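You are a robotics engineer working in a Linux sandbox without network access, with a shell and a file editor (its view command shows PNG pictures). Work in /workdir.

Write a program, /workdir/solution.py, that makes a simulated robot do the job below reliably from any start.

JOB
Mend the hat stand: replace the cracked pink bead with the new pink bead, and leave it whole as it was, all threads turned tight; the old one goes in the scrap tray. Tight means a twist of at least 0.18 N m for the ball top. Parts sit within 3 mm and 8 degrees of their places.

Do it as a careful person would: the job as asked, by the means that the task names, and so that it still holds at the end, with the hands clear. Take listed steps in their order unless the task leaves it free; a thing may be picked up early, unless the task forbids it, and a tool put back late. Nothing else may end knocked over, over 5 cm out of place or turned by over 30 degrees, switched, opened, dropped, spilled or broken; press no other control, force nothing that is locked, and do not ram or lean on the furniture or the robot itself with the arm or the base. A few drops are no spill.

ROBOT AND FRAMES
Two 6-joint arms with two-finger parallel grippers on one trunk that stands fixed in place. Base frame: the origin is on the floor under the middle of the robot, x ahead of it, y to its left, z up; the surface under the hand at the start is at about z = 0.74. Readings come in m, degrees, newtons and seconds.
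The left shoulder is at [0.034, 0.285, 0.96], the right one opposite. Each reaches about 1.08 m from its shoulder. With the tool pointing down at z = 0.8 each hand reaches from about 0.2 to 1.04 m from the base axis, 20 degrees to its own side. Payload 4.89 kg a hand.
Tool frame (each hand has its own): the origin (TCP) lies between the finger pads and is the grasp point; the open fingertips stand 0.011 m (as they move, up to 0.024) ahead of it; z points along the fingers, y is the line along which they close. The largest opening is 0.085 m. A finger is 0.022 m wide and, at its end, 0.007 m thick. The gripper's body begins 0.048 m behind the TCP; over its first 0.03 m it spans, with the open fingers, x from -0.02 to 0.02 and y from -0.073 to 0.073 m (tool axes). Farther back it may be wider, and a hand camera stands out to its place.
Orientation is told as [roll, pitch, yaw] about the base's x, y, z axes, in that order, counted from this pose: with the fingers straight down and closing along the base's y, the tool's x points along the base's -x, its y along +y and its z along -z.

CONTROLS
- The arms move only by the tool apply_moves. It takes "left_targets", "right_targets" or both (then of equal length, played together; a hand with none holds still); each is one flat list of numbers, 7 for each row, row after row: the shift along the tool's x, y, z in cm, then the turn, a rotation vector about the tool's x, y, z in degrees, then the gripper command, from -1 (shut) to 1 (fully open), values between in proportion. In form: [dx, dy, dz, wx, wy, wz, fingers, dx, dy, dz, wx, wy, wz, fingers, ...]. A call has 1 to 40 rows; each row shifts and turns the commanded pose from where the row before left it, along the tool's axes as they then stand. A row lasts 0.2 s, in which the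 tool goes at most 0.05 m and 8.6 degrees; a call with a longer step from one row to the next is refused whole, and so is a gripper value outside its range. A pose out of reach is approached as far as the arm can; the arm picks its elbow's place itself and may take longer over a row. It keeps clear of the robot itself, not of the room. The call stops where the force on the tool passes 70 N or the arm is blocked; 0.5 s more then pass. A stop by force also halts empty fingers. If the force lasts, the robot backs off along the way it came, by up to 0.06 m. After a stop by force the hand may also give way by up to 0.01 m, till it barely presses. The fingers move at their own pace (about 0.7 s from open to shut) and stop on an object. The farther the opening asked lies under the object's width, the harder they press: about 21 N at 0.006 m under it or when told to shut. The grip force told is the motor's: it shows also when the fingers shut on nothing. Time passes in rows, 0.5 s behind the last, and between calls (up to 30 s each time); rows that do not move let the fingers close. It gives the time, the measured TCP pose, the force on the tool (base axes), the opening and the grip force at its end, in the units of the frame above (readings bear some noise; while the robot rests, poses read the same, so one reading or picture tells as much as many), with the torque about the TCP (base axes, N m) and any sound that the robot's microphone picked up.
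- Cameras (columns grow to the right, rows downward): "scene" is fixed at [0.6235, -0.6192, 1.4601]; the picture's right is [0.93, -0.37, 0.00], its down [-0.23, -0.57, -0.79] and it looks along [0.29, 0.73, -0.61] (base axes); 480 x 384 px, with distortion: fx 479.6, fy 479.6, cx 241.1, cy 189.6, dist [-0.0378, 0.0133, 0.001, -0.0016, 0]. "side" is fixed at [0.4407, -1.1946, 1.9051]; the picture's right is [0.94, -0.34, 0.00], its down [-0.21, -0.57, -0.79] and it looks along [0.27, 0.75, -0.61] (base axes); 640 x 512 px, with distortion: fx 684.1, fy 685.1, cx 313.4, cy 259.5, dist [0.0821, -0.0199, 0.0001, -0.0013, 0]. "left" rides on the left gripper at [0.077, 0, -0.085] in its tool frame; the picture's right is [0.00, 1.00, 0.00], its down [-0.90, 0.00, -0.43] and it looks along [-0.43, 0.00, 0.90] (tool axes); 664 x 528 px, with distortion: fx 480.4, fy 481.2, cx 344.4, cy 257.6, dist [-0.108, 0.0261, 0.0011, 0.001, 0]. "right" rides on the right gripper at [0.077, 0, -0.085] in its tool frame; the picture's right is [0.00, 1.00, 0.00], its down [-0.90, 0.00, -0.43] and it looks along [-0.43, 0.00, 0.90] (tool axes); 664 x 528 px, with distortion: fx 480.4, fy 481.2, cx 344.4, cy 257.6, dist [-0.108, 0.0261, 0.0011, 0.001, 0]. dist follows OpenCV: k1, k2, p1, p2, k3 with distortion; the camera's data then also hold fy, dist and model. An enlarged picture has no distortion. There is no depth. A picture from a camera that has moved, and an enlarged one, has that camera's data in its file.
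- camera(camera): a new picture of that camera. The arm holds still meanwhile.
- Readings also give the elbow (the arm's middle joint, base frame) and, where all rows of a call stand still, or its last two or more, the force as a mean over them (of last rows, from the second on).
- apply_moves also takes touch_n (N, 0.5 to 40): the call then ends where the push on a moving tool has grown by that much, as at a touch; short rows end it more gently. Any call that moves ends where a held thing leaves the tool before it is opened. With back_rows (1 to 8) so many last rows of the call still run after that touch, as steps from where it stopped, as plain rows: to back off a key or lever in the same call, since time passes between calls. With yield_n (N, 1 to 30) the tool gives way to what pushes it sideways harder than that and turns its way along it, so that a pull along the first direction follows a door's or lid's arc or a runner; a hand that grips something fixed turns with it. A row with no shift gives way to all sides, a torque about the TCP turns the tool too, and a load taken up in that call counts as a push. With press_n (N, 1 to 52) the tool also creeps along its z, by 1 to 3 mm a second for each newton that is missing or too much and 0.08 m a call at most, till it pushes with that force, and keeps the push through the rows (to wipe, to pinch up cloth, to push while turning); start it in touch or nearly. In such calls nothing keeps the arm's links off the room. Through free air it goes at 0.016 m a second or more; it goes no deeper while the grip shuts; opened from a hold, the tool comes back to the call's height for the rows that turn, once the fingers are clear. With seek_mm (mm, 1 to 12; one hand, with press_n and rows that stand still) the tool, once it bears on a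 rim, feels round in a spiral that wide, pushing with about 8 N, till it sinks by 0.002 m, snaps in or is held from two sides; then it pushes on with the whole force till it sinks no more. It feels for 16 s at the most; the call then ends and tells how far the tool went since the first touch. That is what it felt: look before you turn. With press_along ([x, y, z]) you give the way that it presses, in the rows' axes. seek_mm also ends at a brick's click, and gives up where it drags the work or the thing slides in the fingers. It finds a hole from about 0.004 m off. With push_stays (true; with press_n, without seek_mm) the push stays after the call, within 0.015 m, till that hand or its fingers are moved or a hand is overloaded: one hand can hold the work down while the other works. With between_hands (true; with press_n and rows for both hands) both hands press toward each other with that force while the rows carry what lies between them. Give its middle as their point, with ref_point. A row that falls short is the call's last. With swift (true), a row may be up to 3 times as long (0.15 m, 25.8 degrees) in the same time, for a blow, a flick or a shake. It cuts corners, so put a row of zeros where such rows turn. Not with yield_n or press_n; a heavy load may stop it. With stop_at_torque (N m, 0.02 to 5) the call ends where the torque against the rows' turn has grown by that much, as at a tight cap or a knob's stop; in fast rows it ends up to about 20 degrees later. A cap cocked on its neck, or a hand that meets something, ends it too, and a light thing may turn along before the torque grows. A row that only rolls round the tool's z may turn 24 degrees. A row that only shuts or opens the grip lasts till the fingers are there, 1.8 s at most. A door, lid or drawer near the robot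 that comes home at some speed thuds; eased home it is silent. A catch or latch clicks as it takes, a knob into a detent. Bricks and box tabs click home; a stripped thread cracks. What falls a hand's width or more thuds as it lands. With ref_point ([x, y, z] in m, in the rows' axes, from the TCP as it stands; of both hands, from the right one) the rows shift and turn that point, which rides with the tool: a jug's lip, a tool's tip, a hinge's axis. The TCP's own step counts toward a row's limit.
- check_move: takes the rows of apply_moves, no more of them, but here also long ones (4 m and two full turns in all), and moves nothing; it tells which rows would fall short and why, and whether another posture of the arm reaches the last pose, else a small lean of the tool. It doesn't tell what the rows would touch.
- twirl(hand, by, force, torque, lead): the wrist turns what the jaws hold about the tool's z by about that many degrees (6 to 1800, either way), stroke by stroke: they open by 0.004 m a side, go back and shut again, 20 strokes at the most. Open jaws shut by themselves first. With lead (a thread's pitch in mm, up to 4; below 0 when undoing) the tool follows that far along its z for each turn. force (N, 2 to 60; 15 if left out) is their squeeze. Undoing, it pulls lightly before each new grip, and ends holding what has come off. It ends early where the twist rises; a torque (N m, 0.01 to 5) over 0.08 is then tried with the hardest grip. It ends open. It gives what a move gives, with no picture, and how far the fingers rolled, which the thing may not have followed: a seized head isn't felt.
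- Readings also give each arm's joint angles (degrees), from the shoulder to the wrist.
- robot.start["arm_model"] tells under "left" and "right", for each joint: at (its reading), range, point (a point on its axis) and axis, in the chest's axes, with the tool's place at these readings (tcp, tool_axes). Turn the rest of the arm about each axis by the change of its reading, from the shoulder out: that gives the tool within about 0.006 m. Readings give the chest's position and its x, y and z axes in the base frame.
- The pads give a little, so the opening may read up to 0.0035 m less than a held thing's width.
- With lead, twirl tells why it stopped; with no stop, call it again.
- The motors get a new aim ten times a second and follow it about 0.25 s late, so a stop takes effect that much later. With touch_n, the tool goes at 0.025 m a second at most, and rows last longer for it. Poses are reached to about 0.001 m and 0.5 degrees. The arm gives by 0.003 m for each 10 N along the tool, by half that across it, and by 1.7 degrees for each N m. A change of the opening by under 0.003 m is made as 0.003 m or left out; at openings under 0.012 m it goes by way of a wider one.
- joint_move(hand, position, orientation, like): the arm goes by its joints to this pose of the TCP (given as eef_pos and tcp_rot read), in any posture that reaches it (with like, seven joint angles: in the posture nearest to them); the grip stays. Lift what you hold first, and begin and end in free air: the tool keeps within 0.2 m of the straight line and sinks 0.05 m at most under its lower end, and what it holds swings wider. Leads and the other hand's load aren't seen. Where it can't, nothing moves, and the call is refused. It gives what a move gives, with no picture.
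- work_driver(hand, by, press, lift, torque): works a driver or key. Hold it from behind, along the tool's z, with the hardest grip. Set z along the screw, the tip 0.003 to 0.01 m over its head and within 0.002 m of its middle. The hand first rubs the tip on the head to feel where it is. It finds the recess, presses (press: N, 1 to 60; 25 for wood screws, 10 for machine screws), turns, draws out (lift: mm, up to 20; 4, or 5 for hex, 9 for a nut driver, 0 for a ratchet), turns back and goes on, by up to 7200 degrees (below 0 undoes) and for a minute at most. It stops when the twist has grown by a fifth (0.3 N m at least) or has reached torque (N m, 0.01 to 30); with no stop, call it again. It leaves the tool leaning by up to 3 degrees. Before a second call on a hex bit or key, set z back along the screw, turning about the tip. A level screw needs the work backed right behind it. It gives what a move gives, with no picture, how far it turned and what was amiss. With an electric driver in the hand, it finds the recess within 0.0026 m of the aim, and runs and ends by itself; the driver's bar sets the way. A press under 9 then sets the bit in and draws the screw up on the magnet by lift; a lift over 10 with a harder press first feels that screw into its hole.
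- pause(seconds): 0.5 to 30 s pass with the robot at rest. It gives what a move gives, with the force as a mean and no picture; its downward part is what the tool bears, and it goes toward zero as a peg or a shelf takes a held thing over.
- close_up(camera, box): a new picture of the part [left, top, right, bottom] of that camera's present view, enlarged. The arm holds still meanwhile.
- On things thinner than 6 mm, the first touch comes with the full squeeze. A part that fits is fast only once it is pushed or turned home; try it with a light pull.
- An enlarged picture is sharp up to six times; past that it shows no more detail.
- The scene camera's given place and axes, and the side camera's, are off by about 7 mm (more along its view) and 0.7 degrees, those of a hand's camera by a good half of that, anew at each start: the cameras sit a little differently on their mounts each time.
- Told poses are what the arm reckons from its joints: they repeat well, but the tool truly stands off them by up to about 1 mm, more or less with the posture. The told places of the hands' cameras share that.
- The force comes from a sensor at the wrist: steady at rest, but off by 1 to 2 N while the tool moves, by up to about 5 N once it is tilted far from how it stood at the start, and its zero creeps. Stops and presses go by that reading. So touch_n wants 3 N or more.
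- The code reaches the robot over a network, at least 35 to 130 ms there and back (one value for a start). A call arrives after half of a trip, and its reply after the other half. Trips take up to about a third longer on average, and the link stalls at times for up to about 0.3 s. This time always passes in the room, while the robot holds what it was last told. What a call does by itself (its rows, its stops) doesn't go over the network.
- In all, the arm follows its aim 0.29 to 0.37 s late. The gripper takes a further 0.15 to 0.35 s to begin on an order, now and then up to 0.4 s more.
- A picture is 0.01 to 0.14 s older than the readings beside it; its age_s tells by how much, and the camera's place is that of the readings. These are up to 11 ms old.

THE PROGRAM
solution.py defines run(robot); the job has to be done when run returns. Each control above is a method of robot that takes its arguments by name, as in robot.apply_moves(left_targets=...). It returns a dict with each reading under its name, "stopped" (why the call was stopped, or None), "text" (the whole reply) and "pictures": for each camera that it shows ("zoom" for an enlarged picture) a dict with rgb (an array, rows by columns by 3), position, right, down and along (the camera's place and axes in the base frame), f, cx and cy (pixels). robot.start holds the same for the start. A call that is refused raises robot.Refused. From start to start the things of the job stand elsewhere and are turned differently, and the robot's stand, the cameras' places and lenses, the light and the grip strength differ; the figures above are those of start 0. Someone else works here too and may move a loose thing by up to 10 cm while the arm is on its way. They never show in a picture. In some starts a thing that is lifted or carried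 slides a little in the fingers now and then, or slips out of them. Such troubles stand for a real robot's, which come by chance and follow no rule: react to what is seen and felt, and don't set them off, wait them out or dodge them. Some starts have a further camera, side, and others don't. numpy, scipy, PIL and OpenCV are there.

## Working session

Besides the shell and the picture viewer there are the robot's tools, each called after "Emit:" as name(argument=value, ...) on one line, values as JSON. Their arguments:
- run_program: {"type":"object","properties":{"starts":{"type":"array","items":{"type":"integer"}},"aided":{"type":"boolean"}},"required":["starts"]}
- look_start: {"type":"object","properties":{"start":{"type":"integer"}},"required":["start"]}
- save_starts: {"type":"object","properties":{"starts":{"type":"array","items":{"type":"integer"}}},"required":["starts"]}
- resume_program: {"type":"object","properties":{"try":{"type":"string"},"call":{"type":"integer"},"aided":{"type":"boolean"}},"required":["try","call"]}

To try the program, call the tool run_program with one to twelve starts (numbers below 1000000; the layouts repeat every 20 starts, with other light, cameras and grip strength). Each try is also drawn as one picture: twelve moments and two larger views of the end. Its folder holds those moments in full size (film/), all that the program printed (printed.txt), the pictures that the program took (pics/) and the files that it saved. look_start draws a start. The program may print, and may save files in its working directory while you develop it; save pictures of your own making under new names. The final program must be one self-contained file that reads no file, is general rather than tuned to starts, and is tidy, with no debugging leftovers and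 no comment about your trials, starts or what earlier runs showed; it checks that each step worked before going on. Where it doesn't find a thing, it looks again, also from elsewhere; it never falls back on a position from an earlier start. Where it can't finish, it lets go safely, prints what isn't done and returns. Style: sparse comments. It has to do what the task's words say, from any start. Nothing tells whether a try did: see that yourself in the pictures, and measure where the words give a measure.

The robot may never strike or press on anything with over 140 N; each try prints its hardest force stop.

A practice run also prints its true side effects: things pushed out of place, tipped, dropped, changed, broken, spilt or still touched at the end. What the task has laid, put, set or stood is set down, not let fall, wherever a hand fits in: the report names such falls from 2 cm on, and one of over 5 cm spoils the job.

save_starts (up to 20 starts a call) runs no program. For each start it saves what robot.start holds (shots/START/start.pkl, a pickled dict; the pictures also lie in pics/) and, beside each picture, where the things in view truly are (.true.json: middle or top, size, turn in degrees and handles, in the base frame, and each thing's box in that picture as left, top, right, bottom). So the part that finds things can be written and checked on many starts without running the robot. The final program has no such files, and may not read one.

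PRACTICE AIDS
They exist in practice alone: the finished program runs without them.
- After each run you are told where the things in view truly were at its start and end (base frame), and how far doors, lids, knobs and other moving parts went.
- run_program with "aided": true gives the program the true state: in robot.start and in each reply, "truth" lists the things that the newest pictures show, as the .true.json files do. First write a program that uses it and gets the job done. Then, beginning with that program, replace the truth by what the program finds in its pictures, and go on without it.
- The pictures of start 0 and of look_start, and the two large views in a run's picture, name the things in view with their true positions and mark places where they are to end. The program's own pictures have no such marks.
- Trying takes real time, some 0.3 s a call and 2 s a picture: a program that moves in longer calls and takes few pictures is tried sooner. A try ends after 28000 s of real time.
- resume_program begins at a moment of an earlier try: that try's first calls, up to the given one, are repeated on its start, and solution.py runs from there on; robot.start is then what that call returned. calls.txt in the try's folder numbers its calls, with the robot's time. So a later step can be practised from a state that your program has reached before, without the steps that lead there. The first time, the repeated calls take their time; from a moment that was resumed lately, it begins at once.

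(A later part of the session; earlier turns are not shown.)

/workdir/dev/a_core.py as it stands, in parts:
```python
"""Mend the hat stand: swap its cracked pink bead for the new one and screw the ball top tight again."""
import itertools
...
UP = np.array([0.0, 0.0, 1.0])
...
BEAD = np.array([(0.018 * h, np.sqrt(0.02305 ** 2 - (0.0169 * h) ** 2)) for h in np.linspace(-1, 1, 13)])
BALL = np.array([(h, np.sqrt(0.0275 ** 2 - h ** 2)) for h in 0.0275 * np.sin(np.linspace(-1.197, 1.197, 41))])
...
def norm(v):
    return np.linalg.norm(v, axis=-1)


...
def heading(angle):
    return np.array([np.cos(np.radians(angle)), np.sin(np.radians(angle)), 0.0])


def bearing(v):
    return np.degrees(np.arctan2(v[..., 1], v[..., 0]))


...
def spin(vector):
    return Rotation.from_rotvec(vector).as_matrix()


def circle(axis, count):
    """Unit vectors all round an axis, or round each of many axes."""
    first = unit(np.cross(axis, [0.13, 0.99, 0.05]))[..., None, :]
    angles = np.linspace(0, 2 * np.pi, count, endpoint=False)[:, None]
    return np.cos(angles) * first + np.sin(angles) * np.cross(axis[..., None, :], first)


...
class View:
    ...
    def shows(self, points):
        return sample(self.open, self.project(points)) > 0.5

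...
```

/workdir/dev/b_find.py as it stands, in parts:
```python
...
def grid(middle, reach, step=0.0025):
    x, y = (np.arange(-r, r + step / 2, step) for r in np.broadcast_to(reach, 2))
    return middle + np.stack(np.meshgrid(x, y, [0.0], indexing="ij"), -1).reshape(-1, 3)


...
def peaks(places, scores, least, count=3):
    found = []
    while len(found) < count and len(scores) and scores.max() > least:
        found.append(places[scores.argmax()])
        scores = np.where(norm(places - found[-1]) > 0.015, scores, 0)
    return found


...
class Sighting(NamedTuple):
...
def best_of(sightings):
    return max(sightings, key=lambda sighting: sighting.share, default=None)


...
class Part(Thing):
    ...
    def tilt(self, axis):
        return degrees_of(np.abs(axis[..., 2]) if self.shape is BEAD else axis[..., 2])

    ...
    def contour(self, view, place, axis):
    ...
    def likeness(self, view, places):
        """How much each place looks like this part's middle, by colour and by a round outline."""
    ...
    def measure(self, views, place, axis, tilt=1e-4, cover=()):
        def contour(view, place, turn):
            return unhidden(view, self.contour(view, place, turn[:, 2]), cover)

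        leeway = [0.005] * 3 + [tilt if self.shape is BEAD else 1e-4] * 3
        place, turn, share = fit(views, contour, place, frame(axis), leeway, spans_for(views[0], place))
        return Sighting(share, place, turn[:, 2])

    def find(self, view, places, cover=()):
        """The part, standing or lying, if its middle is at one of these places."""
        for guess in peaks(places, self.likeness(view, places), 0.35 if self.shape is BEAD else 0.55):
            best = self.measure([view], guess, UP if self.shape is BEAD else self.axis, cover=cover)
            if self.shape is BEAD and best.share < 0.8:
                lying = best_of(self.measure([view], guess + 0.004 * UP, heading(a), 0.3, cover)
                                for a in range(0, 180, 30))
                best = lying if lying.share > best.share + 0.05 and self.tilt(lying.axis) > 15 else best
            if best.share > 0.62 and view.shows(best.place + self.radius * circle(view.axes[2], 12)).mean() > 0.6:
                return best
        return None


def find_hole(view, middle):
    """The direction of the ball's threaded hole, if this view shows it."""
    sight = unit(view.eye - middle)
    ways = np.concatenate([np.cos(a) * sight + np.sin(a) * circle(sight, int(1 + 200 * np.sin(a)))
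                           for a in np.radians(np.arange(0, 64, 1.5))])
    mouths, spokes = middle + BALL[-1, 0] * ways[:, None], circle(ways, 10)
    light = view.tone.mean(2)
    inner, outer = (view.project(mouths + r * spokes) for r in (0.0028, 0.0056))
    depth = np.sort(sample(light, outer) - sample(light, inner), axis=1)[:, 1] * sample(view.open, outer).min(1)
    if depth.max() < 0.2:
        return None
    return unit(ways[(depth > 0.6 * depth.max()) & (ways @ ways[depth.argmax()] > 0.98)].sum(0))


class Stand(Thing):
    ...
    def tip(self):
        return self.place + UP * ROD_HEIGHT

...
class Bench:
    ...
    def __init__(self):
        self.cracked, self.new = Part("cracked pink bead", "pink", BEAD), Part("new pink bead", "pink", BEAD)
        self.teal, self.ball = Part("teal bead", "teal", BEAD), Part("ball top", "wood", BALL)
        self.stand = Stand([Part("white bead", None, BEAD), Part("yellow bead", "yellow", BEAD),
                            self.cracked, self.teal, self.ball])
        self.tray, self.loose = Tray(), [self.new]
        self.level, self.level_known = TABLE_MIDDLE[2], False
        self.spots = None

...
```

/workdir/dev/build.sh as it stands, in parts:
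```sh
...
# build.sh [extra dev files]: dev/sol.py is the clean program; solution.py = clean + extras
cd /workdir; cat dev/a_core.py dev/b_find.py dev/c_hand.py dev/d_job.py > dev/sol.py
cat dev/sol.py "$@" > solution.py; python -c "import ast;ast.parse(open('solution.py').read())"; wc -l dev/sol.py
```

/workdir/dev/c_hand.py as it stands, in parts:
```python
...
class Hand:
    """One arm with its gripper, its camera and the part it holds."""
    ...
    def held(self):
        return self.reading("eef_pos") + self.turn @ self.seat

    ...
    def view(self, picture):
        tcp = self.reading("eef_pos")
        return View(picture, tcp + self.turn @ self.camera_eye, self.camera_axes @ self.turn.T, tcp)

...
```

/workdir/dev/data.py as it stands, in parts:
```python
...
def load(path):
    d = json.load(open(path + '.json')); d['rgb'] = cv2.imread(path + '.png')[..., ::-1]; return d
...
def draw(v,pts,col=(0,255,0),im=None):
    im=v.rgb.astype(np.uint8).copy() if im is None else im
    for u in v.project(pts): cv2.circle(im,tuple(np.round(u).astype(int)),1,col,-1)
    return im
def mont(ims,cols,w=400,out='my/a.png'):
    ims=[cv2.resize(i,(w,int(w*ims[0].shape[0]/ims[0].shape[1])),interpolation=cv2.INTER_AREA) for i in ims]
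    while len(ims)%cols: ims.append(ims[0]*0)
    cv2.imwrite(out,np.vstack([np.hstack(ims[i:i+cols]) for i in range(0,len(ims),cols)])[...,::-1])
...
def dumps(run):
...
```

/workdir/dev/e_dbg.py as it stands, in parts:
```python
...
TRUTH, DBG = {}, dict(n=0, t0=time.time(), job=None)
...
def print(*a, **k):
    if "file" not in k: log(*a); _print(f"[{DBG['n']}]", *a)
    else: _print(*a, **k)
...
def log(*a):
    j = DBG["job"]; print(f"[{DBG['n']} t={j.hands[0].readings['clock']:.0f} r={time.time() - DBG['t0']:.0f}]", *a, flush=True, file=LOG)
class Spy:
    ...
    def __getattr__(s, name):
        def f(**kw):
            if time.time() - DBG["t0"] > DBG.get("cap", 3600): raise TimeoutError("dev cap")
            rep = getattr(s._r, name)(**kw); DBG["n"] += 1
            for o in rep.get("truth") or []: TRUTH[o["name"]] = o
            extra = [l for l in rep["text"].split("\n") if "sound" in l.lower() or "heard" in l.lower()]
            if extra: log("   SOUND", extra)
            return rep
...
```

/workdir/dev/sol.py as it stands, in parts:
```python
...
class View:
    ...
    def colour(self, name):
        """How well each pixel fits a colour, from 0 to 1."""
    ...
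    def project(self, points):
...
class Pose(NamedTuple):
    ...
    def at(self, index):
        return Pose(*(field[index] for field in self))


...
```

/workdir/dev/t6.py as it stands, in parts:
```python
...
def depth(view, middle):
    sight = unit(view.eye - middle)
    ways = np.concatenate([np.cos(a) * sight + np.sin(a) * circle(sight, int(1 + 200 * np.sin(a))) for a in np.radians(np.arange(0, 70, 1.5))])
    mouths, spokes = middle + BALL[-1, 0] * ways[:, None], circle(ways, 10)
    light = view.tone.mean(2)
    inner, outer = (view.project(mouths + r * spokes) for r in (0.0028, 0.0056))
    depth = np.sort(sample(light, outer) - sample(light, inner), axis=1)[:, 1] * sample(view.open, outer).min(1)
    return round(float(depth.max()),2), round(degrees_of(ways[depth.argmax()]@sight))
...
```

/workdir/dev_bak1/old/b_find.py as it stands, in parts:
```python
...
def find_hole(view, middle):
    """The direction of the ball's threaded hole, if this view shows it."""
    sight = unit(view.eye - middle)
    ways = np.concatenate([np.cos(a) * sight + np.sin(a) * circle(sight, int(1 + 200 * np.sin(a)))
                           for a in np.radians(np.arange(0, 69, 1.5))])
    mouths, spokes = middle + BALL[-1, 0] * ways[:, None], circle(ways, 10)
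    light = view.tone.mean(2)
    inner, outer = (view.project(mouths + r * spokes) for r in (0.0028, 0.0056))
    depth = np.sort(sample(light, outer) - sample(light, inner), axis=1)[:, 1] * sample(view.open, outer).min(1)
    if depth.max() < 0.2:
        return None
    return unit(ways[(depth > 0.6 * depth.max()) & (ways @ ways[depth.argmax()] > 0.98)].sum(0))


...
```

```bash
cd /workdir && cat > dev/ed.py <<'E'
A,B,C,D,E='dev/a_core.py','dev/b_find.py','dev/c_hand.py','dev/d_job.py','dev/e_dbg.py'
def sub(f,a,b):
    s=open(f).read(); assert s.count(a)==1,(f,a,s.count(a)); open(f,'w').write(s.replace(a,b))
def span(f,a,b,new):
    s=open(f).read(); assert s.count(a)==1,(f,a,s.count(a)); i=s.index(a); j=s.index(b,i+1); open(f,'w').write(s[:i]+new+s[j:])
E
python - <<'E'
import sys; sys.path.insert(0,'dev')
from ed import *
span(B,'''    def find(self, view, places, cover=()):''','''def find_hole(''','''    def match(self, view, guess, cover):
        """Fit the part from ever more first guesses until one does well: upright, then lying."""
        best = Sighting(0.0, guess, UP)
        sight = (view.eye - guess) / (view.eye - guess)[2]
        around = guess + 0.002 * sight + 0.0025 * circle(UP, 6)
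        if self.shape is BALL:
            rounds = [[(guess, self.axis, 1e-4)], [(place, self.axis, 1e-4) for place in around]]
        else:
            rounds = [[(guess, UP, 1e-4)], [(place, UP, 1e-4) for place in around]] + [
                [(guess + rise * sight, heading(a), 0.3) for a in range(first, 180, 30)]
                for rise, first in ((0.005, 0), (0.008, 15), (-0.003, 8))]
        for guesses in rounds:
            if best.share < 0.8:
                best = best_of([best] + [self.measure([view], *start, cover) for start in guesses])
        return best

    def find(self, view, places, cover=()):
        """The part, standing or lying, if its middle is at one of these places."""
        for guess in peaks(places, self.likeness(view, places), 0.35 if self.shape is BEAD else 0.55):
            best = self.match(view, guess, cover)
            if best.share > 0.62 and view.shows(best.place + self.radius * circle(view.axes[2], 12)).mean() > 0.6:
                return best
        return None


''')
sub(B,"np.arange(0, 64, 1.5)","np.arange(0, 69, 1.5)")
sub(B,"if depth.max() < 0.2:","if depth.max() < 0.45:")
sub(E,'DBG.get("cap", 3600)','DBG.get("cap", 5400)')
E
cat > dev/f_drop.py <<'E'

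# ---- dev only: injected drops
PLAN = {}
_call = Hand.call
def call(s, name, **kw):
    job = DBG["job"]
    if not PLAN:
        rng = np.random.default_rng(int(job.robot.start["pictures"]["scene"]["rgb"].astype(int).sum()))
        names = rng.choice(["ball top", "teal bead", "cracked pink bead", "new pink bead"], DROPS, replace=False, p=WEIGHTS)
        PLAN.update({str(n): int(rng.integers(1, 4 if "pink" in n else 7)) for n in names}); log("PLAN", PLAN)
    key = f"{s.side}_targets"
    if s.load and key in kw and len(kw) == 1 and len(kw[key]) >= 28 and s.load.name in PLAN and (norm((s.held - job.stand.place)[:2]) > 0.02 or s.held[2] > job.stand.tip[2] + s.load.half + 0.015):
        PLAN[s.load.name] -= 1
        if PLAN[s.load.name] == 0:
            rows = np.array(kw[key]).reshape(-1, 7); k = max(1, len(rows) * 2 // 3 - 2); g = rows[0, 6]
            rows = rows[:k + 3]; rows[k:, 6] = (s.load.opening - 0.006) / 0.0425 - 1
            s.readings.update(s.robot.apply_moves(**{key: rows.ravel().tolist()})); print("DROP", s.load.name, s.held * 1000)
            kw = {key: [0.0] * 6 + [float(g)]}
    return _call(s, name, **kw)
Hand.call = call
DROPS, WEIGHTS = 2, [0.35, 0.25, 0.15, 0.25]
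E
dev/build.sh dev/e_dbg.py dev/f_drop.py
cat > dev/t7.py <<'E'
from data import *
# every wanted part in every dumped view: found? error? tilt?
n=bad=0
for run in sorted(sum((glob.glob(a) for a in sys.argv[1:]),[])):
    for d,v,b in dumps(run):
        t=[x for x in b.loose if x.name==d['wanted']]
        if not t: continue
        t=t[0]; tr=d['truth'].get({'new pink bead':'pink bead'}.get(t.name,t.name)); t0=time.time(); r=b.find(v,t); n+=1
        e=r and norm(r.place-tr['centre'])*1000; tl=r and t.shape is BEAD and abs(t.tilt(r.axis)-min(tr['tilt'],180-tr['tilt']))
        if not r or e>3 or tl>5 or r.share<0.72: bad+=1; print(run,d['n'],t.name,r and (round(r.share,2),round(e,1),round(float(tl))),tr['tilt'],round(time.time()-t0,2))
print(n,bad)
E
python dev/t7.py 'runs/011_*'
```

```text
1464 dev/sol.py
runs/011_start40 388 cracked pink bead (np.float64(0.81), np.float64(3.4), 0) 0 0.08
runs/011_start42 394 cracked pink bead (np.float64(0.84), np.float64(3.2), 0) 0 0.08
runs/011_start44 655 cracked pink bead (np.float64(0.81), np.float64(4.6), 0) 0 0.08
runs/011_start46 663 cracked pink bead (np.float64(0.86), np.float64(4.3), 0) 0 0.07
runs/011_start49 483 cracked pink bead (np.float64(0.84), np.float64(4.9), 0) 0 0.08
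runs/011_start51 435 cracked pink bead (np.float64(0.87), np.float64(3.4), 0) 0 0.08
73 6
```

Emit:
run_program(starts=[41,45,48,50,52,54,55,57], aided=true)

```text
start 41: the program ran to its end; ended at 885 s after 560 calls; force stops 0; side effects: none; picture: runs/012_start41/film.png
truly, at the start (base frame, m): hat stand foot middle [0.871, 0.159, 0.835], turned -112.0 degrees; white bead middle [0.871, 0.159, 0.785], turned -112.0 degrees; yellow bead middle [0.871, 0.159, 0.821], turned -112.0 degrees; pink bead middle [0.741, 0.054, 0.767], turned 178.0 degrees; teal bead middle [0.871, 0.159, 0.893], turned -112.0 degrees; ball top middle [0.871, 0.159, 0.937], turned -112.0 degrees; cracked pink bead middle [0.871, 0.159, 0.857], turned -112.0 degrees; scrap top [0.819, -0.079, 0.753], turned -87.0 degrees
truly, at the end (base frame, m): hat stand foot middle [0.873, 0.16, 0.835], turned -107.0 degrees; white bead middle [0.873, 0.16, 0.785], turned -107.0 degrees; yellow bead middle [0.873, 0.16, 0.821], turned -107.0 degrees; pink bead middle [0.873, 0.16, 0.857], turned -179.0 degrees; teal bead middle [0.873, 0.16, 0.893], turned -99.0 degrees; ball top middle [0.873, 0.16, 0.937], turned 54.0 degrees; cracked pink bead middle [0.817, -0.076, 0.771], turned 121.0 degrees; scrap top [0.819, -0.079, 0.753], turned -87.0 degrees
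[191] DROP cracked pink bead [764.5  38.8 933.6]
[192] Setback: the cracked pink bead slipped out of the fingers
[218] Setback: the scrap tray is not where it was
[343] DROP ball top [843.2 300.5 819.1]
[344] Setback: the ball top slipped out of the fingers
[560] The hat stand is mended.
[560] end 885 tight T 0.34

start 45: the program ran to its end; ended at 924 s after 546 calls; force stops 0; side effects: hs teal on the floor; picture: runs/012_start45/film.png
truly, at the start (base frame, m): hat stand foot middle [0.835, 0.108, 0.835], turned -33.0 degrees; white bead middle [0.835, 0.108, 0.785], turned -33.0 degrees; yellow bead middle [0.835, 0.108, 0.821], turned -33.0 degrees; pink bead middle [0.883, 0.236, 0.767], turned -150.0 degrees; teal bead middle [0.835, 0.108, 0.893], turned -33.0 degrees; ball top middle [0.835, 0.108, 0.937], turned -33.0 degrees; cracked pink bead middle [0.835, 0.108, 0.857], turned -33.0 degrees; scrap top [0.803, -0.066, 0.753], turned -91.0 degrees; scrap tray middle [0.803, -0.066, 0.761], turned -91.0 degrees
truly, at the end (base frame, m): hat stand foot middle [0.838, 0.11, 0.835], turned -25.0 degrees; white bead middle [0.838, 0.11, 0.785], turned -25.0 degrees; yellow bead middle [0.838, 0.11, 0.821], turned -25.0 degrees; pink bead middle [0.883, 0.236, 0.767], turned -150.0 degrees; teal bead middle [0.529, -0.48, 0.021], turned -57.0 degrees; ball top middle [0.772, 0.238, 0.775], turned -140.0 degrees; cracked pink bead middle [0.838, 0.11, 0.857], turned -25.0 degrees; scrap top [0.803, -0.066, 0.753], turned -91.0 degrees
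[150] Setback: the teal bead slipped out of the fingers
[168] DROP teal bead [718.2 278.9 978.9]
[169] Setback: the teal bead slipped out of the fingers
[204] Setback: cannot see the teal bead
[238] Setback: cannot see the teal bead
[272] Setback: cannot see the teal bead
[306] Setback: cannot see the teal bead
[340] Setback: cannot see the teal bead
[374] Setback: cannot see the teal bead
[408] Setback: cannot see the teal bead
[442] Setback: cannot see the teal bead
[476] Setback: cannot see the teal bead
[510] Setback: cannot see the teal bead
[544] Setback: cannot see the teal bead
[546] Not done: the cracked bead is not in the scrap tray; the new bead is not on the stand; the teal bead is not in its place; the ball top is not screwed back on
[546] end 924 tight T None

start 48: the program ran to its end; ended at 1045 s after 648 calls; force stops 0; side effects: none; picture: runs/012_start48/film.png
truly, at the start (base frame, m): hat stand foot middle [0.848, 0.05, 0.835], turned -62.0 degrees; white bead middle [0.848, 0.05, 0.785], turned -62.0 degrees; yellow bead middle [0.848, 0.05, 0.821], turned -62.0 degrees; pink bead middle [0.939, 0.243, 0.767], turned 67.0 degrees; teal bead middle [0.848, 0.05, 0.893], turned -62.0 degrees; ball top middle [0.848, 0.05, 0.937], turned -62.0 degrees; cracked pink bead middle [0.848, 0.05, 0.857], turned -62.0 degrees; scrap top [0.879, -0.181, 0.753], turned -89.0 degrees
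truly, at the end (base frame, m): hat stand foot middle [0.849, 0.05, 0.835], turned -60.0 degrees; white bead middle [0.849, 0.05, 0.785], turned -60.0 degrees; yellow bead middle [0.849, 0.05, 0.821], turned -60.0 degrees; pink bead middle [0.849, 0.05, 0.857], turned -130.0 degrees; teal bead middle [0.849, 0.049, 0.893], turned 20.0 degrees; ball top middle [0.849, 0.05, 0.937], turned 103.0 degrees; cracked pink bead middle [0.88, -0.182, 0.771], turned -105.0 degrees; scrap top [0.879, -0.181, 0.753], turned -89.0 degrees
[152] DROP teal bead [726.5 288.2 977.7]
[153] Setback: the teal bead slipped out of the fingers
[200] Setback: the new pink bead slipped out of the fingers
[255] Setback: the new pink bead slipped out of the fingers
[359] Setback: the teal bead slipped out of the fingers
[410] DROP ball top [822.  190.5 817.7]
[411] Setback: the ball top slipped out of the fingers
[648] The hat stand is mended.
[648] end 1045 tight T 0.33

start 50: the program ran to its end; ended at 2439 s after 1432 calls; force stops 0; side effects: none; picture: runs/012_start50/film.png
truly, at the start (base frame, m): hat stand foot middle [0.793, -0.07, 0.835], turned -59.0 degrees; white bead middle [0.793, -0.07, 0.785], turned -59.0 degrees; yellow bead middle [0.793, -0.07, 0.821], turned -59.0 degrees; pink bead middle [0.837, 0.153, 0.767], turned 23.0 degrees; teal bead middle [0.793, -0.07, 0.893], turned -59.0 degrees; ball top middle [0.793, -0.07, 0.937], turned -59.0 degrees; cracked pink bead middle [0.793, -0.07, 0.857], turned -59.0 degrees; scrap top [0.754, -0.217, 0.753], turned -94.0 degrees; scrap tray middle [0.754, -0.217, 0.761], turned -94.0 degrees; mending board middle [0.848, -0.024, 0.744], turned -94.0 degrees
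truly, at the end (base frame, m): hat stand foot middle [0.793, -0.07, 0.835], turned -59.0 degrees; white bead middle [0.793, -0.07, 0.785], turned -59.0 degrees; yellow bead middle [0.793, -0.07, 0.821], turned -59.0 degrees; pink bead middle [0.793, -0.07, 0.857], turned 38.0 degrees; teal bead middle [0.794, -0.071, 0.893], turned -51.0 degrees; ball top middle [0.741, 0.061, 0.775], turned -136.0 degrees; cracked pink bead middle [0.772, -0.211, 0.771], turned -130.0 degrees; scrap top [0.765, -0.215, 0.753], turned -95.0 degrees
[165] DROP teal bead [735.9 190.2 777.8]
[283] DROP ball top [740.   61.3 818.7]
[284] Setback: the ball top slipped out of the fingers
[1432] Not done: the ball top is not screwed back on
[1432] end 2438 tight T None

start 52: the program ran to its end; ended at 1050 s after 662 calls; force stops 0; side effects: hs ball on the floor; picture: runs/012_start52/film.png
truly, at the start (base frame, m): hat stand foot middle [0.755, -0.005, 0.835], turned -53.0 degrees; white bead middle [0.755, -0.005, 0.785], turned -53.0 degrees; yellow bead middle [0.755, -0.005, 0.821], turned -53.0 degrees; pink bead middle [0.759, 0.245, 0.767], turned 154.0 degrees; teal bead middle [0.755, -0.005, 0.893], turned -53.0 degrees; ball top middle [0.755, -0.005, 0.937], turned -53.0 degrees; cracked pink bead middle [0.755, -0.005, 0.857], turned -53.0 degrees; scrap top [0.749, -0.189, 0.753], turned -86.0 degrees
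truly, at the end (base frame, m): hat stand foot middle [0.756, -0.006, 0.835], turned -52.0 degrees; white bead middle [0.756, -0.006, 0.785], turned -52.0 degrees; yellow bead middle [0.756, -0.006, 0.821], turned -52.0 degrees; pink bead middle [0.756, -0.006, 0.857], turned -140.0 degrees; teal bead middle [0.756, -0.006, 0.893], turned -94.0 degrees; ball top middle [-0.137, 0.603, 0.026], turned 49.0 degrees; cracked pink bead middle [0.748, -0.19, 0.771], turned -86.0 degrees; scrap top [0.749, -0.189, 0.753], turned -86.0 degrees
[211] DROP new pink bead [704.8  45.1 976.7]
[212] Setback: the new pink bead slipped out of the fingers
[263] Setback: the teal bead slipped out of the fingers
[318] DROP ball top [712.1  60.4 985.9]
[319] Setback: the ball top slipped out of the fingers
[354] Setback: cannot see the ball top
[388] Setback: cannot see the ball top
[422] Setback: cannot see the ball top
[456] Setback: cannot see the ball top
[490] Setback: cannot see the ball top
[524] Setback: cannot see the ball top
[558] Setback: cannot see the ball top
[592] Setback: cannot see the ball top
[626] Setback: cannot see the ball top
[660] Setback: cannot see the ball top
[662] Not done: the ball top is not screwed back on
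[662] end 1050 tight T None

start 54: the program ran to its end; ended at 1038 s after 649 calls; force stops 0; side effects: none; picture: runs/012_start54/film.png
truly, at the start (base frame, m): hat stand foot middle [0.876, 0.102, 0.835], turned -83.0 degrees; white bead middle [0.876, 0.102, 0.785], turned -83.0 degrees; yellow bead middle [0.876, 0.102, 0.821], turned -83.0 degrees; pink bead middle [0.787, 0.253, 0.767], turned -176.0 degrees; teal bead middle [0.876, 0.102, 0.893], turned -83.0 degrees; ball top middle [0.876, 0.102, 0.937], turned -83.0 degrees; cracked pink bead middle [0.876, 0.102, 0.857], turned -83.0 degrees; scrap top [0.857, -0.056, 0.753], turned -94.0 degrees
truly, at the end (base frame, m): hat stand foot middle [0.876, 0.102, 0.835], turned -83.0 degrees; white bead middle [0.876, 0.102, 0.785], turned -83.0 degrees; yellow bead middle [0.876, 0.102, 0.821], turned -83.0 degrees; pink bead middle [0.876, 0.101, 0.857], turned 176.0 degrees; teal bead middle [0.876, 0.102, 0.893], turned -114.0 degrees; ball top middle [0.671, 0.265, 0.766], turned -28.0 degrees; cracked pink bead middle [0.863, -0.058, 0.771], turned -94.0 degrees; scrap top [0.857, -0.056, 0.753], turned -94.0 degrees
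[156] DROP teal bead [897.9 241.1 778.8]
[202] DROP new pink bead [786.6 252.4 811.2]
[203] Setback: the new pink bead slipped out of the fingers
[280] Setback: the ball top slipped out of the fingers
[309] Setback: the ball top is not where it was
[342] Setback: the ball top is not where it was
[375] Setback: the ball top is not where it was
[414] Setback: the ball top is not where it was
[441] Setback: the ball top is not where it was
[473] Setback: the ball top is not where it was
[508] Setback: cannot see the ball top
[530] Setback: the ball top is not where it was
[553] Setback: the ball top is not where it was
[612] Setback: the ball top is not where it was
[647] Setback: cannot see the ball top
[649] Not done: the ball top is not screwed back on
[649] end 1038 tight T None

start 55: the program ran to its end; ended at 909 s after 548 calls; force stops 0; side effects: none; picture: runs/012_start55/film.png
truly, at the start (base frame, m): hat stand foot middle [0.807, -0.011, 0.835], turned -84.0 degrees; white bead middle [0.807, -0.011, 0.785], turned -84.0 degrees; yellow bead middle [0.807, -0.011, 0.821], turned -84.0 degrees; pink bead middle [0.824, 0.099, 0.767], turned -145.0 degrees; teal bead middle [0.807, -0.011, 0.893], turned -84.0 degrees; ball top middle [0.807, -0.011, 0.937], turned -84.0 degrees; cracked pink bead middle [0.807, -0.011, 0.857], turned -84.0 degrees; scrap top [0.794, -0.159, 0.753], turned -87.0 degrees; scrap tray middle [0.794, -0.159, 0.761], turned -87.0 degrees
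truly, at the end (base frame, m): hat stand foot middle [0.805, -0.01, 0.835], turned -85.0 degrees; white bead middle [0.805, -0.01, 0.785], turned -85.0 degrees; yellow bead middle [0.805, -0.01, 0.821], turned -85.0 degrees; pink bead middle [0.805, -0.01, 0.857], turned -150.0 degrees; teal bead middle [0.805, -0.01, 0.893], turned -88.0 degrees; ball top middle [0.805, -0.01, 0.937], turned 171.0 degrees; cracked pink bead middle [0.791, -0.159, 0.771], turned -124.0 degrees; scrap top [0.794, -0.159, 0.753], turned -87.0 degrees
[149] DROP teal bead [752.1 183.6 778.5]
[266] DROP ball top [ 776.2 -302.1  818.8]
[267] Setback: the ball top slipped out of the fingers
[332] Setback: the ball top slipped out of the fingers
[548] The hat stand is mended.
[548] end 909 tight T 0.27

start 57: the program ran to its end; ended at 499 s after 325 calls; force stops 0; side effects: hs cracked on the floor; hs cracked was dropped, not set down; picture: runs/012_start57/film.png
truly, at the start (base frame, m): hat stand foot middle [0.861, -0.058, 0.835], turned -90.0 degrees; white bead middle [0.861, -0.058, 0.785], turned -90.0 degrees; yellow bead middle [0.861, -0.058, 0.821], turned -90.0 degrees; pink bead middle [0.844, 0.225, 0.767], turned -150.0 degrees; teal bead middle [0.861, -0.058, 0.893], turned -90.0 degrees; ball top middle [0.861, -0.058, 0.937], turned -90.0 degrees; cracked pink bead middle [0.861, -0.058, 0.857], turned -90.0 degrees; scrap top [0.865, -0.202, 0.753], turned -93.0 degrees
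truly, at the end (base frame, m): hat stand foot middle [0.861, -0.058, 0.835], turned -89.0 degrees; white bead middle [0.861, -0.058, 0.785], turned -89.0 degrees; yellow bead middle [0.861, -0.058, 0.821], turned -89.0 degrees; pink bead middle [0.844, 0.225, 0.767], turned -150.0 degrees; teal bead middle [0.833, 0.082, 0.767], turned -79.0 degrees; ball top middle [0.833, -0.344, 0.775], turned 151.0 degrees; scrap top [0.865, -0.202, 0.753], turned -93.0 degrees
[192] DROP cracked pink bead [ 863.6 -201.4  818. ]
[193] Setback: the cracked pink bead slipped out of the fingers
[218] Setback: the cracked pink bead is not where it was
[252] Setback: the right hand does not get to its place
[259] Setback: the right hand does not get to its place
[266] Setback: the right hand does not get to its place
[273] Setback: the right hand does not get to its place
[280] Setback: the right hand does not get to its place
[287] Setback: the right hand does not get to its place
[294] Setback: the right hand does not get to its place
[301] Setback: the right hand does not get to its place
[308] Setback: the right hand does not get to its place
[315] Setback: the right hand does not get to its place
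[322] Setback: the right hand does not get to its place
[325] Not done: the cracked bead is not in the scrap tray; the new bead is not on the stand; the teal bead is not in its place; the ball top is not screwed back on
[325] end 499 tight T None
```

```bash
cd /workdir; cat > dev/t8.py <<'E'
import re,sys,glob
for run in sorted(sum((glob.glob(a) for a in sys.argv[1:]),[])):
    L=open(run+'/log.txt').read().split('\n'); calls=open(run+'/calls.txt').read().split('\n')
    for i,l in enumerate(L):
        if 'slipped out' in l:
            inj='DROP' in L[i-1]; name=re.search(r'the (.*) slipped',l)[1]
            prev=[x for x in L[:i] if 'spot '+name in x][-1]; step=[x for x in L[:i] if '==' in x][-1]
            nxt=[x for x in L[i:] if 'put '+name in x or 'cannot see' in x][:1]
            print(run[5:],'INJ ' if inj else 'REAL',l[:12],name,'|',step.split('== ')[1][:12],'| last',prev[:12],re.search(r'at(\[.*?\])',prev)[1],'| then',nxt and re.sub(r'.*'+name,'',nxt[0])[:24],nxt and nxt[0][-8:])
E
python dev/t8.py 'runs/011_*' 'runs/012_*'; sed -n '146,152p' runs/012_start45/calls.txt | cut -c1-220
```

```text
011_start53 REAL [242 t=338 r teal bead | put_bead_on  | last [241 t=336 r [818.8 343.5 811.1] | then  [617.5 429.9 765.7] s0.  tilt180
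012_start41 INJ  [192 t=278 r cracked pink bead | scrap | last [190 t=275 r [727.9 -13.7 907.8] | then  [742.7  11.9 769. ] s0.  ] tilt0
012_start41 INJ  [344 t=507 r ball top | put_ball_on | last [337 t=498 r [843.2 300.6 774. ] | then  [841.3 303.1 778.3] s0. 3] tilt0
012_start45 REAL [150 t=230 r teal bead | take_bead_of | last [145 t=223 r [839.  110.9 893.9] | then  eal bead
012_start45 REAL [169 t=267 r teal bead | park  | last [167 t=263 r [838.4 111.2 963.5] | then  eal bead
012_start48 INJ  [153 t=223 r teal bead | park  | last [151 t=219 r [849.9  49.1 963.3] | then  [870.5 460.3 770.3] s0. ] tilt90
012_start48 REAL [200 t=305 r new pink bead | put_bead_on  | last [199 t=303 r [939.5 242.4 810.9] | then  [652.6 307.  768.1] s0.  tilt120
012_start48 REAL [255 t=407 r new pink bead | put_bead_on  | last [251 t=401 r [830.5 305.9 767.8] | then  [861.1 325.1 773.3] s0. ] tilt90
012_start48 REAL [359 t=570 r teal bead | put_bead_on  | last [354 t=563 r [821.9 301.  767.6] | then  [823.8 300.9 762.3] s0.  tilt180
012_start48 INJ  [411 t=652 r ball top | put_ball_on | last [404 t=642 r [822.6 190.8 774.2] | then  [818.7 193.  776.4] s0. 4] tilt0
012_start50 INJ  [284 t=420 r ball top | put_ball_on | last [277 t=411 r [740.1  61.3 774. ] | then  [733.1  53.7 773.9] s0. 1] tilt0
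012_start52 INJ  [212 t=298 r new pink bead | put_bead_on  | last [210 t=293 r [758.8 245.6 811.3] | then  [858.4  74.  756.9] s0.  tilt180
012_start52 REAL [263 t=377 r teal bead | put_bead_on  | last [257 t=370 r [862.5 -98.8 768.3] | then  [ 863.6 -102.8  765.7]  3] tilt0
012_start52 REAL [319 t=462 r ball top | put_ball_on | last [317 t=454 r [695.4 127.3 818.6] | then  ball top
012_start54 INJ  [203 t=294 r new pink bead | put_bead_on  | last [196 t=284 r [786.9 252.5 768.1] | then  [784.8 251.1 769.9] s0. 9] tilt0
012_start54 REAL [280 t=419 r ball top | put_ball_on | last [279 t=412 r [846.5 345.6 818.8] | then  [670.5 264.  769.8] s0. 8] tilt0
012_start55 INJ  [267 t=404 r ball top | put_ball_on | last [260 t=394 r [ 776.3 -301.9  774.6] | then  [ 774.1 -302.6  777.7]  7] tilt0
012_start55 REAL [332 t=536 r ball top | examine ball | last [329 t=531 r [ 776.4 -305.   776.4] | then  [ 770.9 -332.   778.2]   tilt122
012_start57 REAL [193 t=282 r cracked pink bead | scrap | last [191 t=279 r [ 750.8 -196.   907. ] | then  [534.6 576.2 769.2] s0. ] tilt90
146 224.6 s apply_moves
147 225.9 s apply_moves
148 227.1 s apply_moves
149 228.7 s apply_moves
150 230.5 s apply_moves
151 233.2 s pause
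152 234.6 s apply_moves
```

```bash
cd /workdir && echo 50; awk '/DROP ball/{f=1} f{print}' runs/012_start50/log.txt | grep "==\|HOLE\|put ball\|plan" | head -26 | sed 's/ r=[0-9]*//' | cut -c1-120; echo 54; awk '/ball top slipped/{f=1} f{print}' runs/012_start54/log.txt | grep -v spot | head -22 | sed 's/ r=[0-9]*//' | cut -c1-120; echo 57;  awk '/DROP/{f=1} f{print}' runs/012_start57/log.txt | grep -v spot | head -18 | sed 's/ r=[0-9]*//' | cut -c1-120; echo 41; grep -B7 "tray is not" runs/012_start41/log.txt | sed 's/ r=[0-9]*//' | cut -c1-120
```

```text
50
[284 t=420] == recover
[286 t=425] == find_missing
[290 t=432]   put ball top [733.1  53.7 773.9] s0.80 ax[-0.0, -0.0, 1.0]  err[-5.9 -8.3 -1.1] tilt0
[290 t=432] == stand_up ball top
[290 t=432] == examine ball top
[293 t=441]   put ball top [816.7  62.1 775.9] s0.81 ax[-0.0, 0.0, 1.0]  err[-0.3  0.1 -1.1] tilt82
[296 t=448]   put ball top [818.2  63.  776.5] s0.78 ax[-0.0, -0.0, 1.0]  err[ 1.2  1.  -0.5] tilt82
[299 t=453]   put ball top [816.7  62.7 777.4] s0.89 ax[-0.0, -0.0, 1.0]  err[-0.3  0.7  0.4] tilt82
[302 t=458]   put ball top [817.2  60.5 776.2] s0.72 ax[-0.0, -0.0, 1.0]  err[ 0.2 -1.5 -0.8] tilt82
[302 t=458]   plan ball top left [817.2  60.5 776.2] y144 p55
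[306 t=471]   put ball top [817.1  62.1 777. ] s0.94 ax[-0.0, -0.0, 1.0]  err[0.1 0.1 0. ] tilt82
[306 t=471]   plan ball top left [817.1  62.1 777. ] y144 p55
[316 t=484] == park  
[330 t=509]   put ball top [737.7  67.  774.4] s0.86 ax[0.92, 0.37, 0.09]  err[-0.3 -0.  -0.6] tilt0
[330 t=509] == stand_up ball top
[330 t=509] == examine ball top
[334 t=520]   put ball top [737.6  67.  775.1] s0.86 ax[0.92, 0.37, 0.09]  err[-0.4 -0.   0.1] tilt0
[337 t=527]   put ball top [738.   67.6 774.2] s0.80 ax[0.92, 0.37, 0.09]  err[-0.   0.6 -0.8] tilt0
[340 t=532]   put ball top [738.2  66.9 774.4] s0.84 ax[0.92, 0.37, 0.09]  err[ 0.2 -0.1 -0.6] tilt0
[343 t=537]   put ball top [737.5  66.  773.8] s0.83 ax[0.92, 0.37, 0.09]  err[-0.5 -1.  -1.2] tilt0
[343 t=537]   plan ball top left [737.5  66.  773.8] y-177 p40
[346 t=544]   put ball top [737.2  67.  774.4] s0.98 ax[0.92, 0.37, 0.09]  err[-0.8  0.  -0.6] tilt0
[346 t=544]   plan ball top left [737.2  67.  774.4] y-177 p40
[358 t=560] == park  
[371 t=576]   put ball top [737.8  60.1 774.7] s0.95 ax[0.93, 0.37, 0.01]  err[-0.2  0.1 -0.3] tilt0
[371 t=576] == stand_up ball top
54
[280 t=419] Setback: the ball top slipped out of the fingers
[280 t=419] ^^^ setback
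[280 t=419] == recover
[282 t=423] == find_missing
[285 t=427]   put ball top [670.5 264.  769.8] s0.97 ax[-0.0, -0.0, 1.0]  err[-0.5 -1.   3.8] tilt0
[285 t=427] == stand_up ball top
[285 t=427] == examine ball top
[288 t=436]   put ball top [671.1 265.1 766. ] s1.00 ax[0.0, -0.0, 1.0]  err[0.1 0.1 0. ] tilt0
[291 t=441]   put ball top [671.6 265.2 765.9] s0.92 ax[0.0, 0.0, 1.0]  err[ 0.6  0.2 -0.1] tilt0
[294 t=446]   NOT SEEN ball top
[297 t=450]   NOT SEEN ball top
[300 t=454]   put ball top [671.2 264.4 765.9] s0.84 ax[0.0, 0.0, 1.0]  err[ 0.2 -0.6 -0.1] tilt0
[303 t=458]   put ball top [671.  263.5 764.8] s0.88 ax[0.0, -0.0, 1.0]  err[ 0.  -1.5 -1.2] tilt0
[303 t=458]   plan ball top left [671.  263.5 764.8] y-172 p55
[306 t=466]   NOT SEEN ball top
[309 t=470]   NOT SEEN ball top
[309 t=470] Setback: the ball top is not where it was
[309 t=470] ^^^ setback
[309 t=470] == recover
[311 t=473] == find_missing
[318 t=483]   put ball top [663.2 230.9 777. ] s0.67 ax[0.0, -0.0, 1.0]  err[ -7.8 -34.1  11. ] tilt0
[318 t=483] == stand_up ball top
57
[192 t=281] DROP cracked pink bead [ 863.6 -201.4  818. ]
[193 t=281]    SOUND ['heard: thud, thud']
[193 t=282] Setback: the cracked pink bead slipped out of the fingers
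[193 t=282] ^^^ setback
[193 t=282] == recover
[195 t=286] == find_missing
[209 t=309]   put cracked pink bead [534.6 576.2 769.2] s0.62 ax[0.91, -0.0, -0.4]  err[-52.4 710.2 748.2] tilt90
[209 t=309] == scrap
[209 t=309]   plan cracked pink bead left [530.3 575.9 776. ] y4 p-25
[212 t=318]   NOT SEEN cracked pink bead
[215 t=322]   NOT SEEN cracked pink bead
[218 t=326]   NOT SEEN cracked pink bead
[218 t=326] Setback: the cracked pink bead is not where it was
[218 t=326] ^^^ setback
[218 t=326] == recover
[220 t=331] == find_missing
[237 t=355]   put cracked pink bead [439.8 305.5 766.1] s0.66 ax[0.94, 0.05, 0.33]  err[-147.2  439.5  745.1] tilt90
[237 t=355] == scrap
41
[200 t=297]   plan cracked pink bead right [742.3   3.1 776.5] y-88 p35
[204 t=303]     spot cracked pink bead tool[-1.3 -0.2  9.4] at[742.    8.  768.2] s0.88 tilt0.1 err[ 0.  -0.   1.2] tilt
[212 t=312]     spot cracked pink bead tool[-1.3  0.1  7.3] at[742.    8.  811.7] s0.74 tilt0.1 err[-0.   0.   1.7] tilt
[215 t=316]     spot cracked pink bead tool[-1.5 -0.   7.5] at[ 728.1 -145.1  908.6] s0.77 tilt0.5 err[ 0.1 -0.1  1.6] t
[215 t=316]   NOT SEEN scrap tray
[218 t=320]     spot cracked pink bead tool[-1.6 -0.1  7.7] at[ 764.5 -198.7  932.6] s0.77 tilt0.3 err[-0.5  0.3  0.6] t
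[218 t=320]   NOT SEEN scrap tray
[218 t=320] Setback: the scrap tray is not where it was
```

```bash
cd /workdir && cat > dev/t4.py <<'E'
from data import *
ims=[]
for a in sys.argv[1:]:
    run,name,ns=a.split(':'); run=glob.glob('runs/'+run)[0]; ns=[int(x) for x in ns.split(',')]
    for d,v,b in dumps(run):
        if d['n'] not in ns: continue
        ns.remove(d['n']); t=[x for x in b.things if name in x.name][0]; r=b.find(v,t); im=(v.rgb*(0.6+0.4*v.open[...,None])).astype(np.uint8)
        info=''
        if isinstance(t,Part):
            places=grid(np.r_[t.place[:2],b.level+t.half],0.115); sc=t.likeness(v,places); info=f'like{sc.max():.2f} '+str([round(t.match(v,g,()).share,2) for g in peaks(places,sc,0.2)])
        print(run,d['n'],r and (round(r.share,2),r.place*1000),info)
        if r: draw(v,t.contour(v,r.place,r.axis if isinstance(t,Part) else np.c_[r.axis,np.cross(UP,r.axis),UP])[0],im=im)
        cv2.putText(im,f"{run[-2:]} {d['n']}",(5,40),0,1.3,(255,255,0),2); ims.append(im)
mont(ims,4,330)
E
python dev/t4.py 012_start54:ball:294,297,306,309 012_start41:tray:215,218 012_start50:ball:296,302; sed -n '/^\[237/,/^\[259/p' runs/012_start57/log.txt | cut -c1-120 | tail -5
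```

```text
runs/012_start54 294 None like0.60 [np.float64(0.45), np.float64(0.42), np.float64(0.33)]
runs/012_start54 297 None like0.77 [np.float64(0.44), np.float64(0.39), np.float64(0.38)]
runs/012_start54 306 None like0.87 [np.float64(0.53), np.float64(0.34), np.float64(0.27)]
runs/012_start54 309 (np.float64(0.62), array([662.77, 257.56, 776.93])) like0.87 [np.float64(0.62), np.float64(0.34), np.float64(0.28)]
runs/012_start41 215 None 
runs/012_start41 218 None 
runs/012_start50 296 (np.float64(0.78), array([818.11,  62.92, 776.52])) like0.83 [np.float64(0.78), np.float64(0.44), np.float64(0.38)]
runs/012_start50 302 (np.float64(0.72), array([817.17,  60.49, 776.17])) like0.79 [np.float64(0.72), np.float64(0.38), np.float64(0.47)]
[252 t=391 r=469] ^^^ setback
[252 t=391 r=469] == recover
[254 t=395 r=472] == scrap
[254 t=395 r=472]   plan cracked pink bead right [324.9 372.7 782.1] y222 p55
[259 t=401 r=477] Setback: the right hand does not get to its place
```

View /workdir/my/a.png

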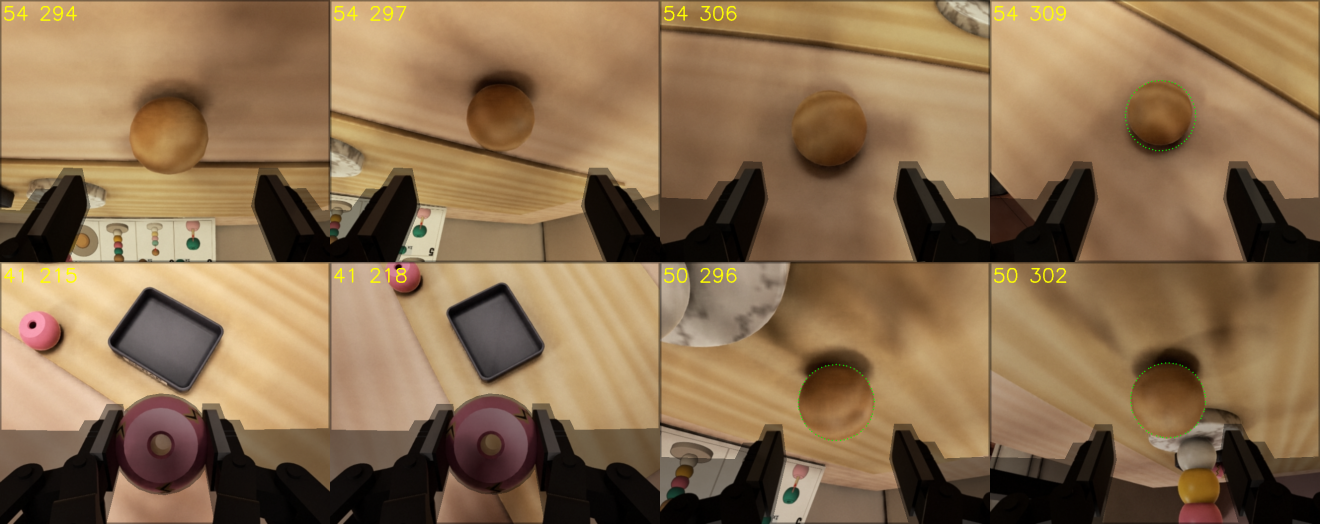

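```bash
cd /workdir && cat > dev/t5.py <<'E'
from data import *
import sol
ims=[]
_fit=sol.fit
def fit(*a,**k):
    r=_fit(*a,**k); print('   fit',a[2]*1000,'->',r[0]*1000,round(r[2],2),a[5]); return r
sol.fit=fit
for d,v,b in dumps('runs/012_start41'):
    if d['n'] not in (215,218): continue
    print(d['n'],b.tray.place,b.find(v,b.tray)); u=v.project(b.tray.place).astype(int); print(v.rgb[u[1],u[0]],v.red[u[1],u[0]],v.blue[u[1],u[0]],np.median(v.tone[...,1]),v.tone[u[1],u[0]])
    ims.append(np.dstack([v.colour('grey')*255]*3).astype(np.uint8))
mont(ims,2,300)
E
python dev/t5.py
```

```text
   fit [822.68 -74.47 748.17] -> [824.38 -75.35 748.01] 0.67 [16, 11, 8]
   fit [822.68 -74.47 748.17] -> [830.63 -71.31 748.03] 0.58 [16, 11, 8]
215 [ 0.82 -0.08  0.75] None
[121. 113. 114.] 0.06301308 0.008097172 5.1817837 [4.88 4.81 4.82]
   fit [821.78 -73.45 748.17] -> [818.02 -78.16 747.95] 0.56 [14, 10, 7]
   fit [821.78 -73.45 748.17] -> [831.21 -71.59 747.93] 0.67 [14, 10, 7]
218 [ 0.82 -0.08  0.75] None
[99. 92. 93.] 0.066375256 0.009756088 5.0689044 [4.69 4.62 4.63]
```

View /workdir/my/a.png

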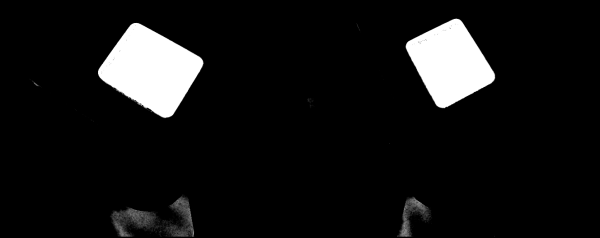

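```bash
cd /workdir && cat > dev/t5.py <<'E'
from data import *
ims=[]
for d,v,b in dumps('runs/012_start41'):
    if d['n'] not in (215,218): continue
    t=b.tray; T=spin(UP*np.radians(-87)); p=np.array([0.819,-0.079,0.749]); print(t.place*1000,t.axis,d['truth']['scrap'])
    im=draw(v,t.contour(v,p,T)[0]); u=v.project(p).astype(int); ims.append(im[max(0,u[1]-140):u[1]+140,u[0]-150:u[0]+150])
    g=np.array([0.82268,-0.07447,0.748])
    for spans in ([16,11,8],[16,11,8,8,8],[16,8,4]):
        q,R,s=fit([v],t.contour,g,T,[0.01,0.01,0.001,1e-4,1e-4,0.2],spans,True,5.6); print(q*1000,bearing(R[:,0]),s)
mont(ims,2,400)
E
python dev/t5.py
```

```text
[820.79 -79.66 747.2 ] [-0.06  1.    0.  ] {'name': 'scrap', 'top': [0.819, -0.079, 0.753], 'size': [0.104, 0.084], 'yaw': -87.0}
[817.71 -75.73 747.82] -86.90199234197738 0.7291666666666666
[817.71 -75.74 747.81] -86.89995942152689 0.7291666666666666
[817.03 -75.82 748.87] -86.75057071271496 0.9791666666666666
[820.79 -79.66 747.2 ] [-0.06  1.    0.  ] {'name': 'scrap', 'top': [0.819, -0.079, 0.753], 'size': [0.104, 0.084], 'yaw': -87.0}
[818.37 -78.17 747.56] -87.20343803279432 0.9791666666666666
[818.99 -78.19 747.4 ] -87.95946830960561 0.9791666666666666
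[817.92 -78.23 748.06] -86.89778053282423 1.0
```

View /workdir/my/a.png

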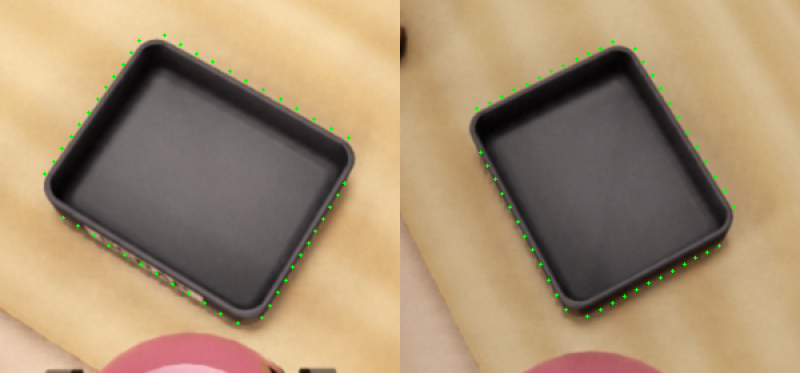

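```bash
cd /workdir && cat > dev/t5.py <<'E'
from data import *
import sol
_fit=sol.fit
def fit(*a,**k):
    r=_fit(*a,**k); print('   fit',a[2]*1000,bearing(a[3][:,0]).round(1),'->',r[0]*1000,bearing(r[1][:,0]).round(1),round(r[2],2),a[5]); return r
sol.fit=fit
for d,v,b in dumps('runs/012_start41'):
    if d['n'] not in (215,218): continue
    b.find(v,b.tray)
E
python dev/t5.py
```

```text
   fit [822.68 -74.47 748.17] 92.9 -> [824.38 -75.35 748.01] 93.0 0.67 [16, 11, 8]
   fit [822.68 -74.47 748.17] 2.9 -> [830.63 -71.31 748.03] 3.2 0.58 [16, 11, 8]
   fit [821.78 -73.45 748.17] 93.0 -> [818.02 -78.16 747.95] 93.1 0.56 [14, 10, 7]
   fit [821.78 -73.45 748.17] 3.0 -> [831.21 -71.59 747.93] 2.9 0.67 [14, 10, 7]
```

```bash
cd /workdir && cat > dev/t5.py <<'E'
from data import *
import sol
V=[]
for run in sorted(glob.glob('runs/011_*')+glob.glob('runs/012_*')):
    for d,v,b in dumps(run):
        if d['wanted']=='scrap tray' and 'scrap' in d['truth']: V.append((run,v,b.tray,d['truth']['scrap'],b.level))
print(len(V))
for dh in (0,0.0005,0.001,0.0015,0.002):
  row=[]
  for H in (0.025,0.023,0.021):
    sol.TRAY_HALF=np.array([0.055,0.045])-dh; sol.TRAY_HEIGHT=H; S=[]
    for run,v,t,tr,lv in V:
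        q,R,s=fit([v],t.contour,np.r_[tr['top'][:2],lv],spin(UP*np.radians(tr['yaw'])),[0.01,0.01,0.0005,1e-4,1e-4,0.2],[14,10,7],True,1.5); S.append(s)
    row.append(f'{np.mean(S):.2f}/{np.min(S):.2f}')
  print(dh,row)
E
python dev/t5.py
```

```text
19
0 ['0.54/0.35', '0.60/0.42', '0.74/0.47']
0.0005 ['0.64/0.43', '0.73/0.47', '0.73/0.56']
0.001 ['0.77/0.45', '0.71/0.56', '0.70/0.44']
0.0015 ['0.73/0.60', '0.69/0.46', '0.71/0.56']
0.002 ['0.69/0.48', '0.69/0.46', '0.76/0.50']
```

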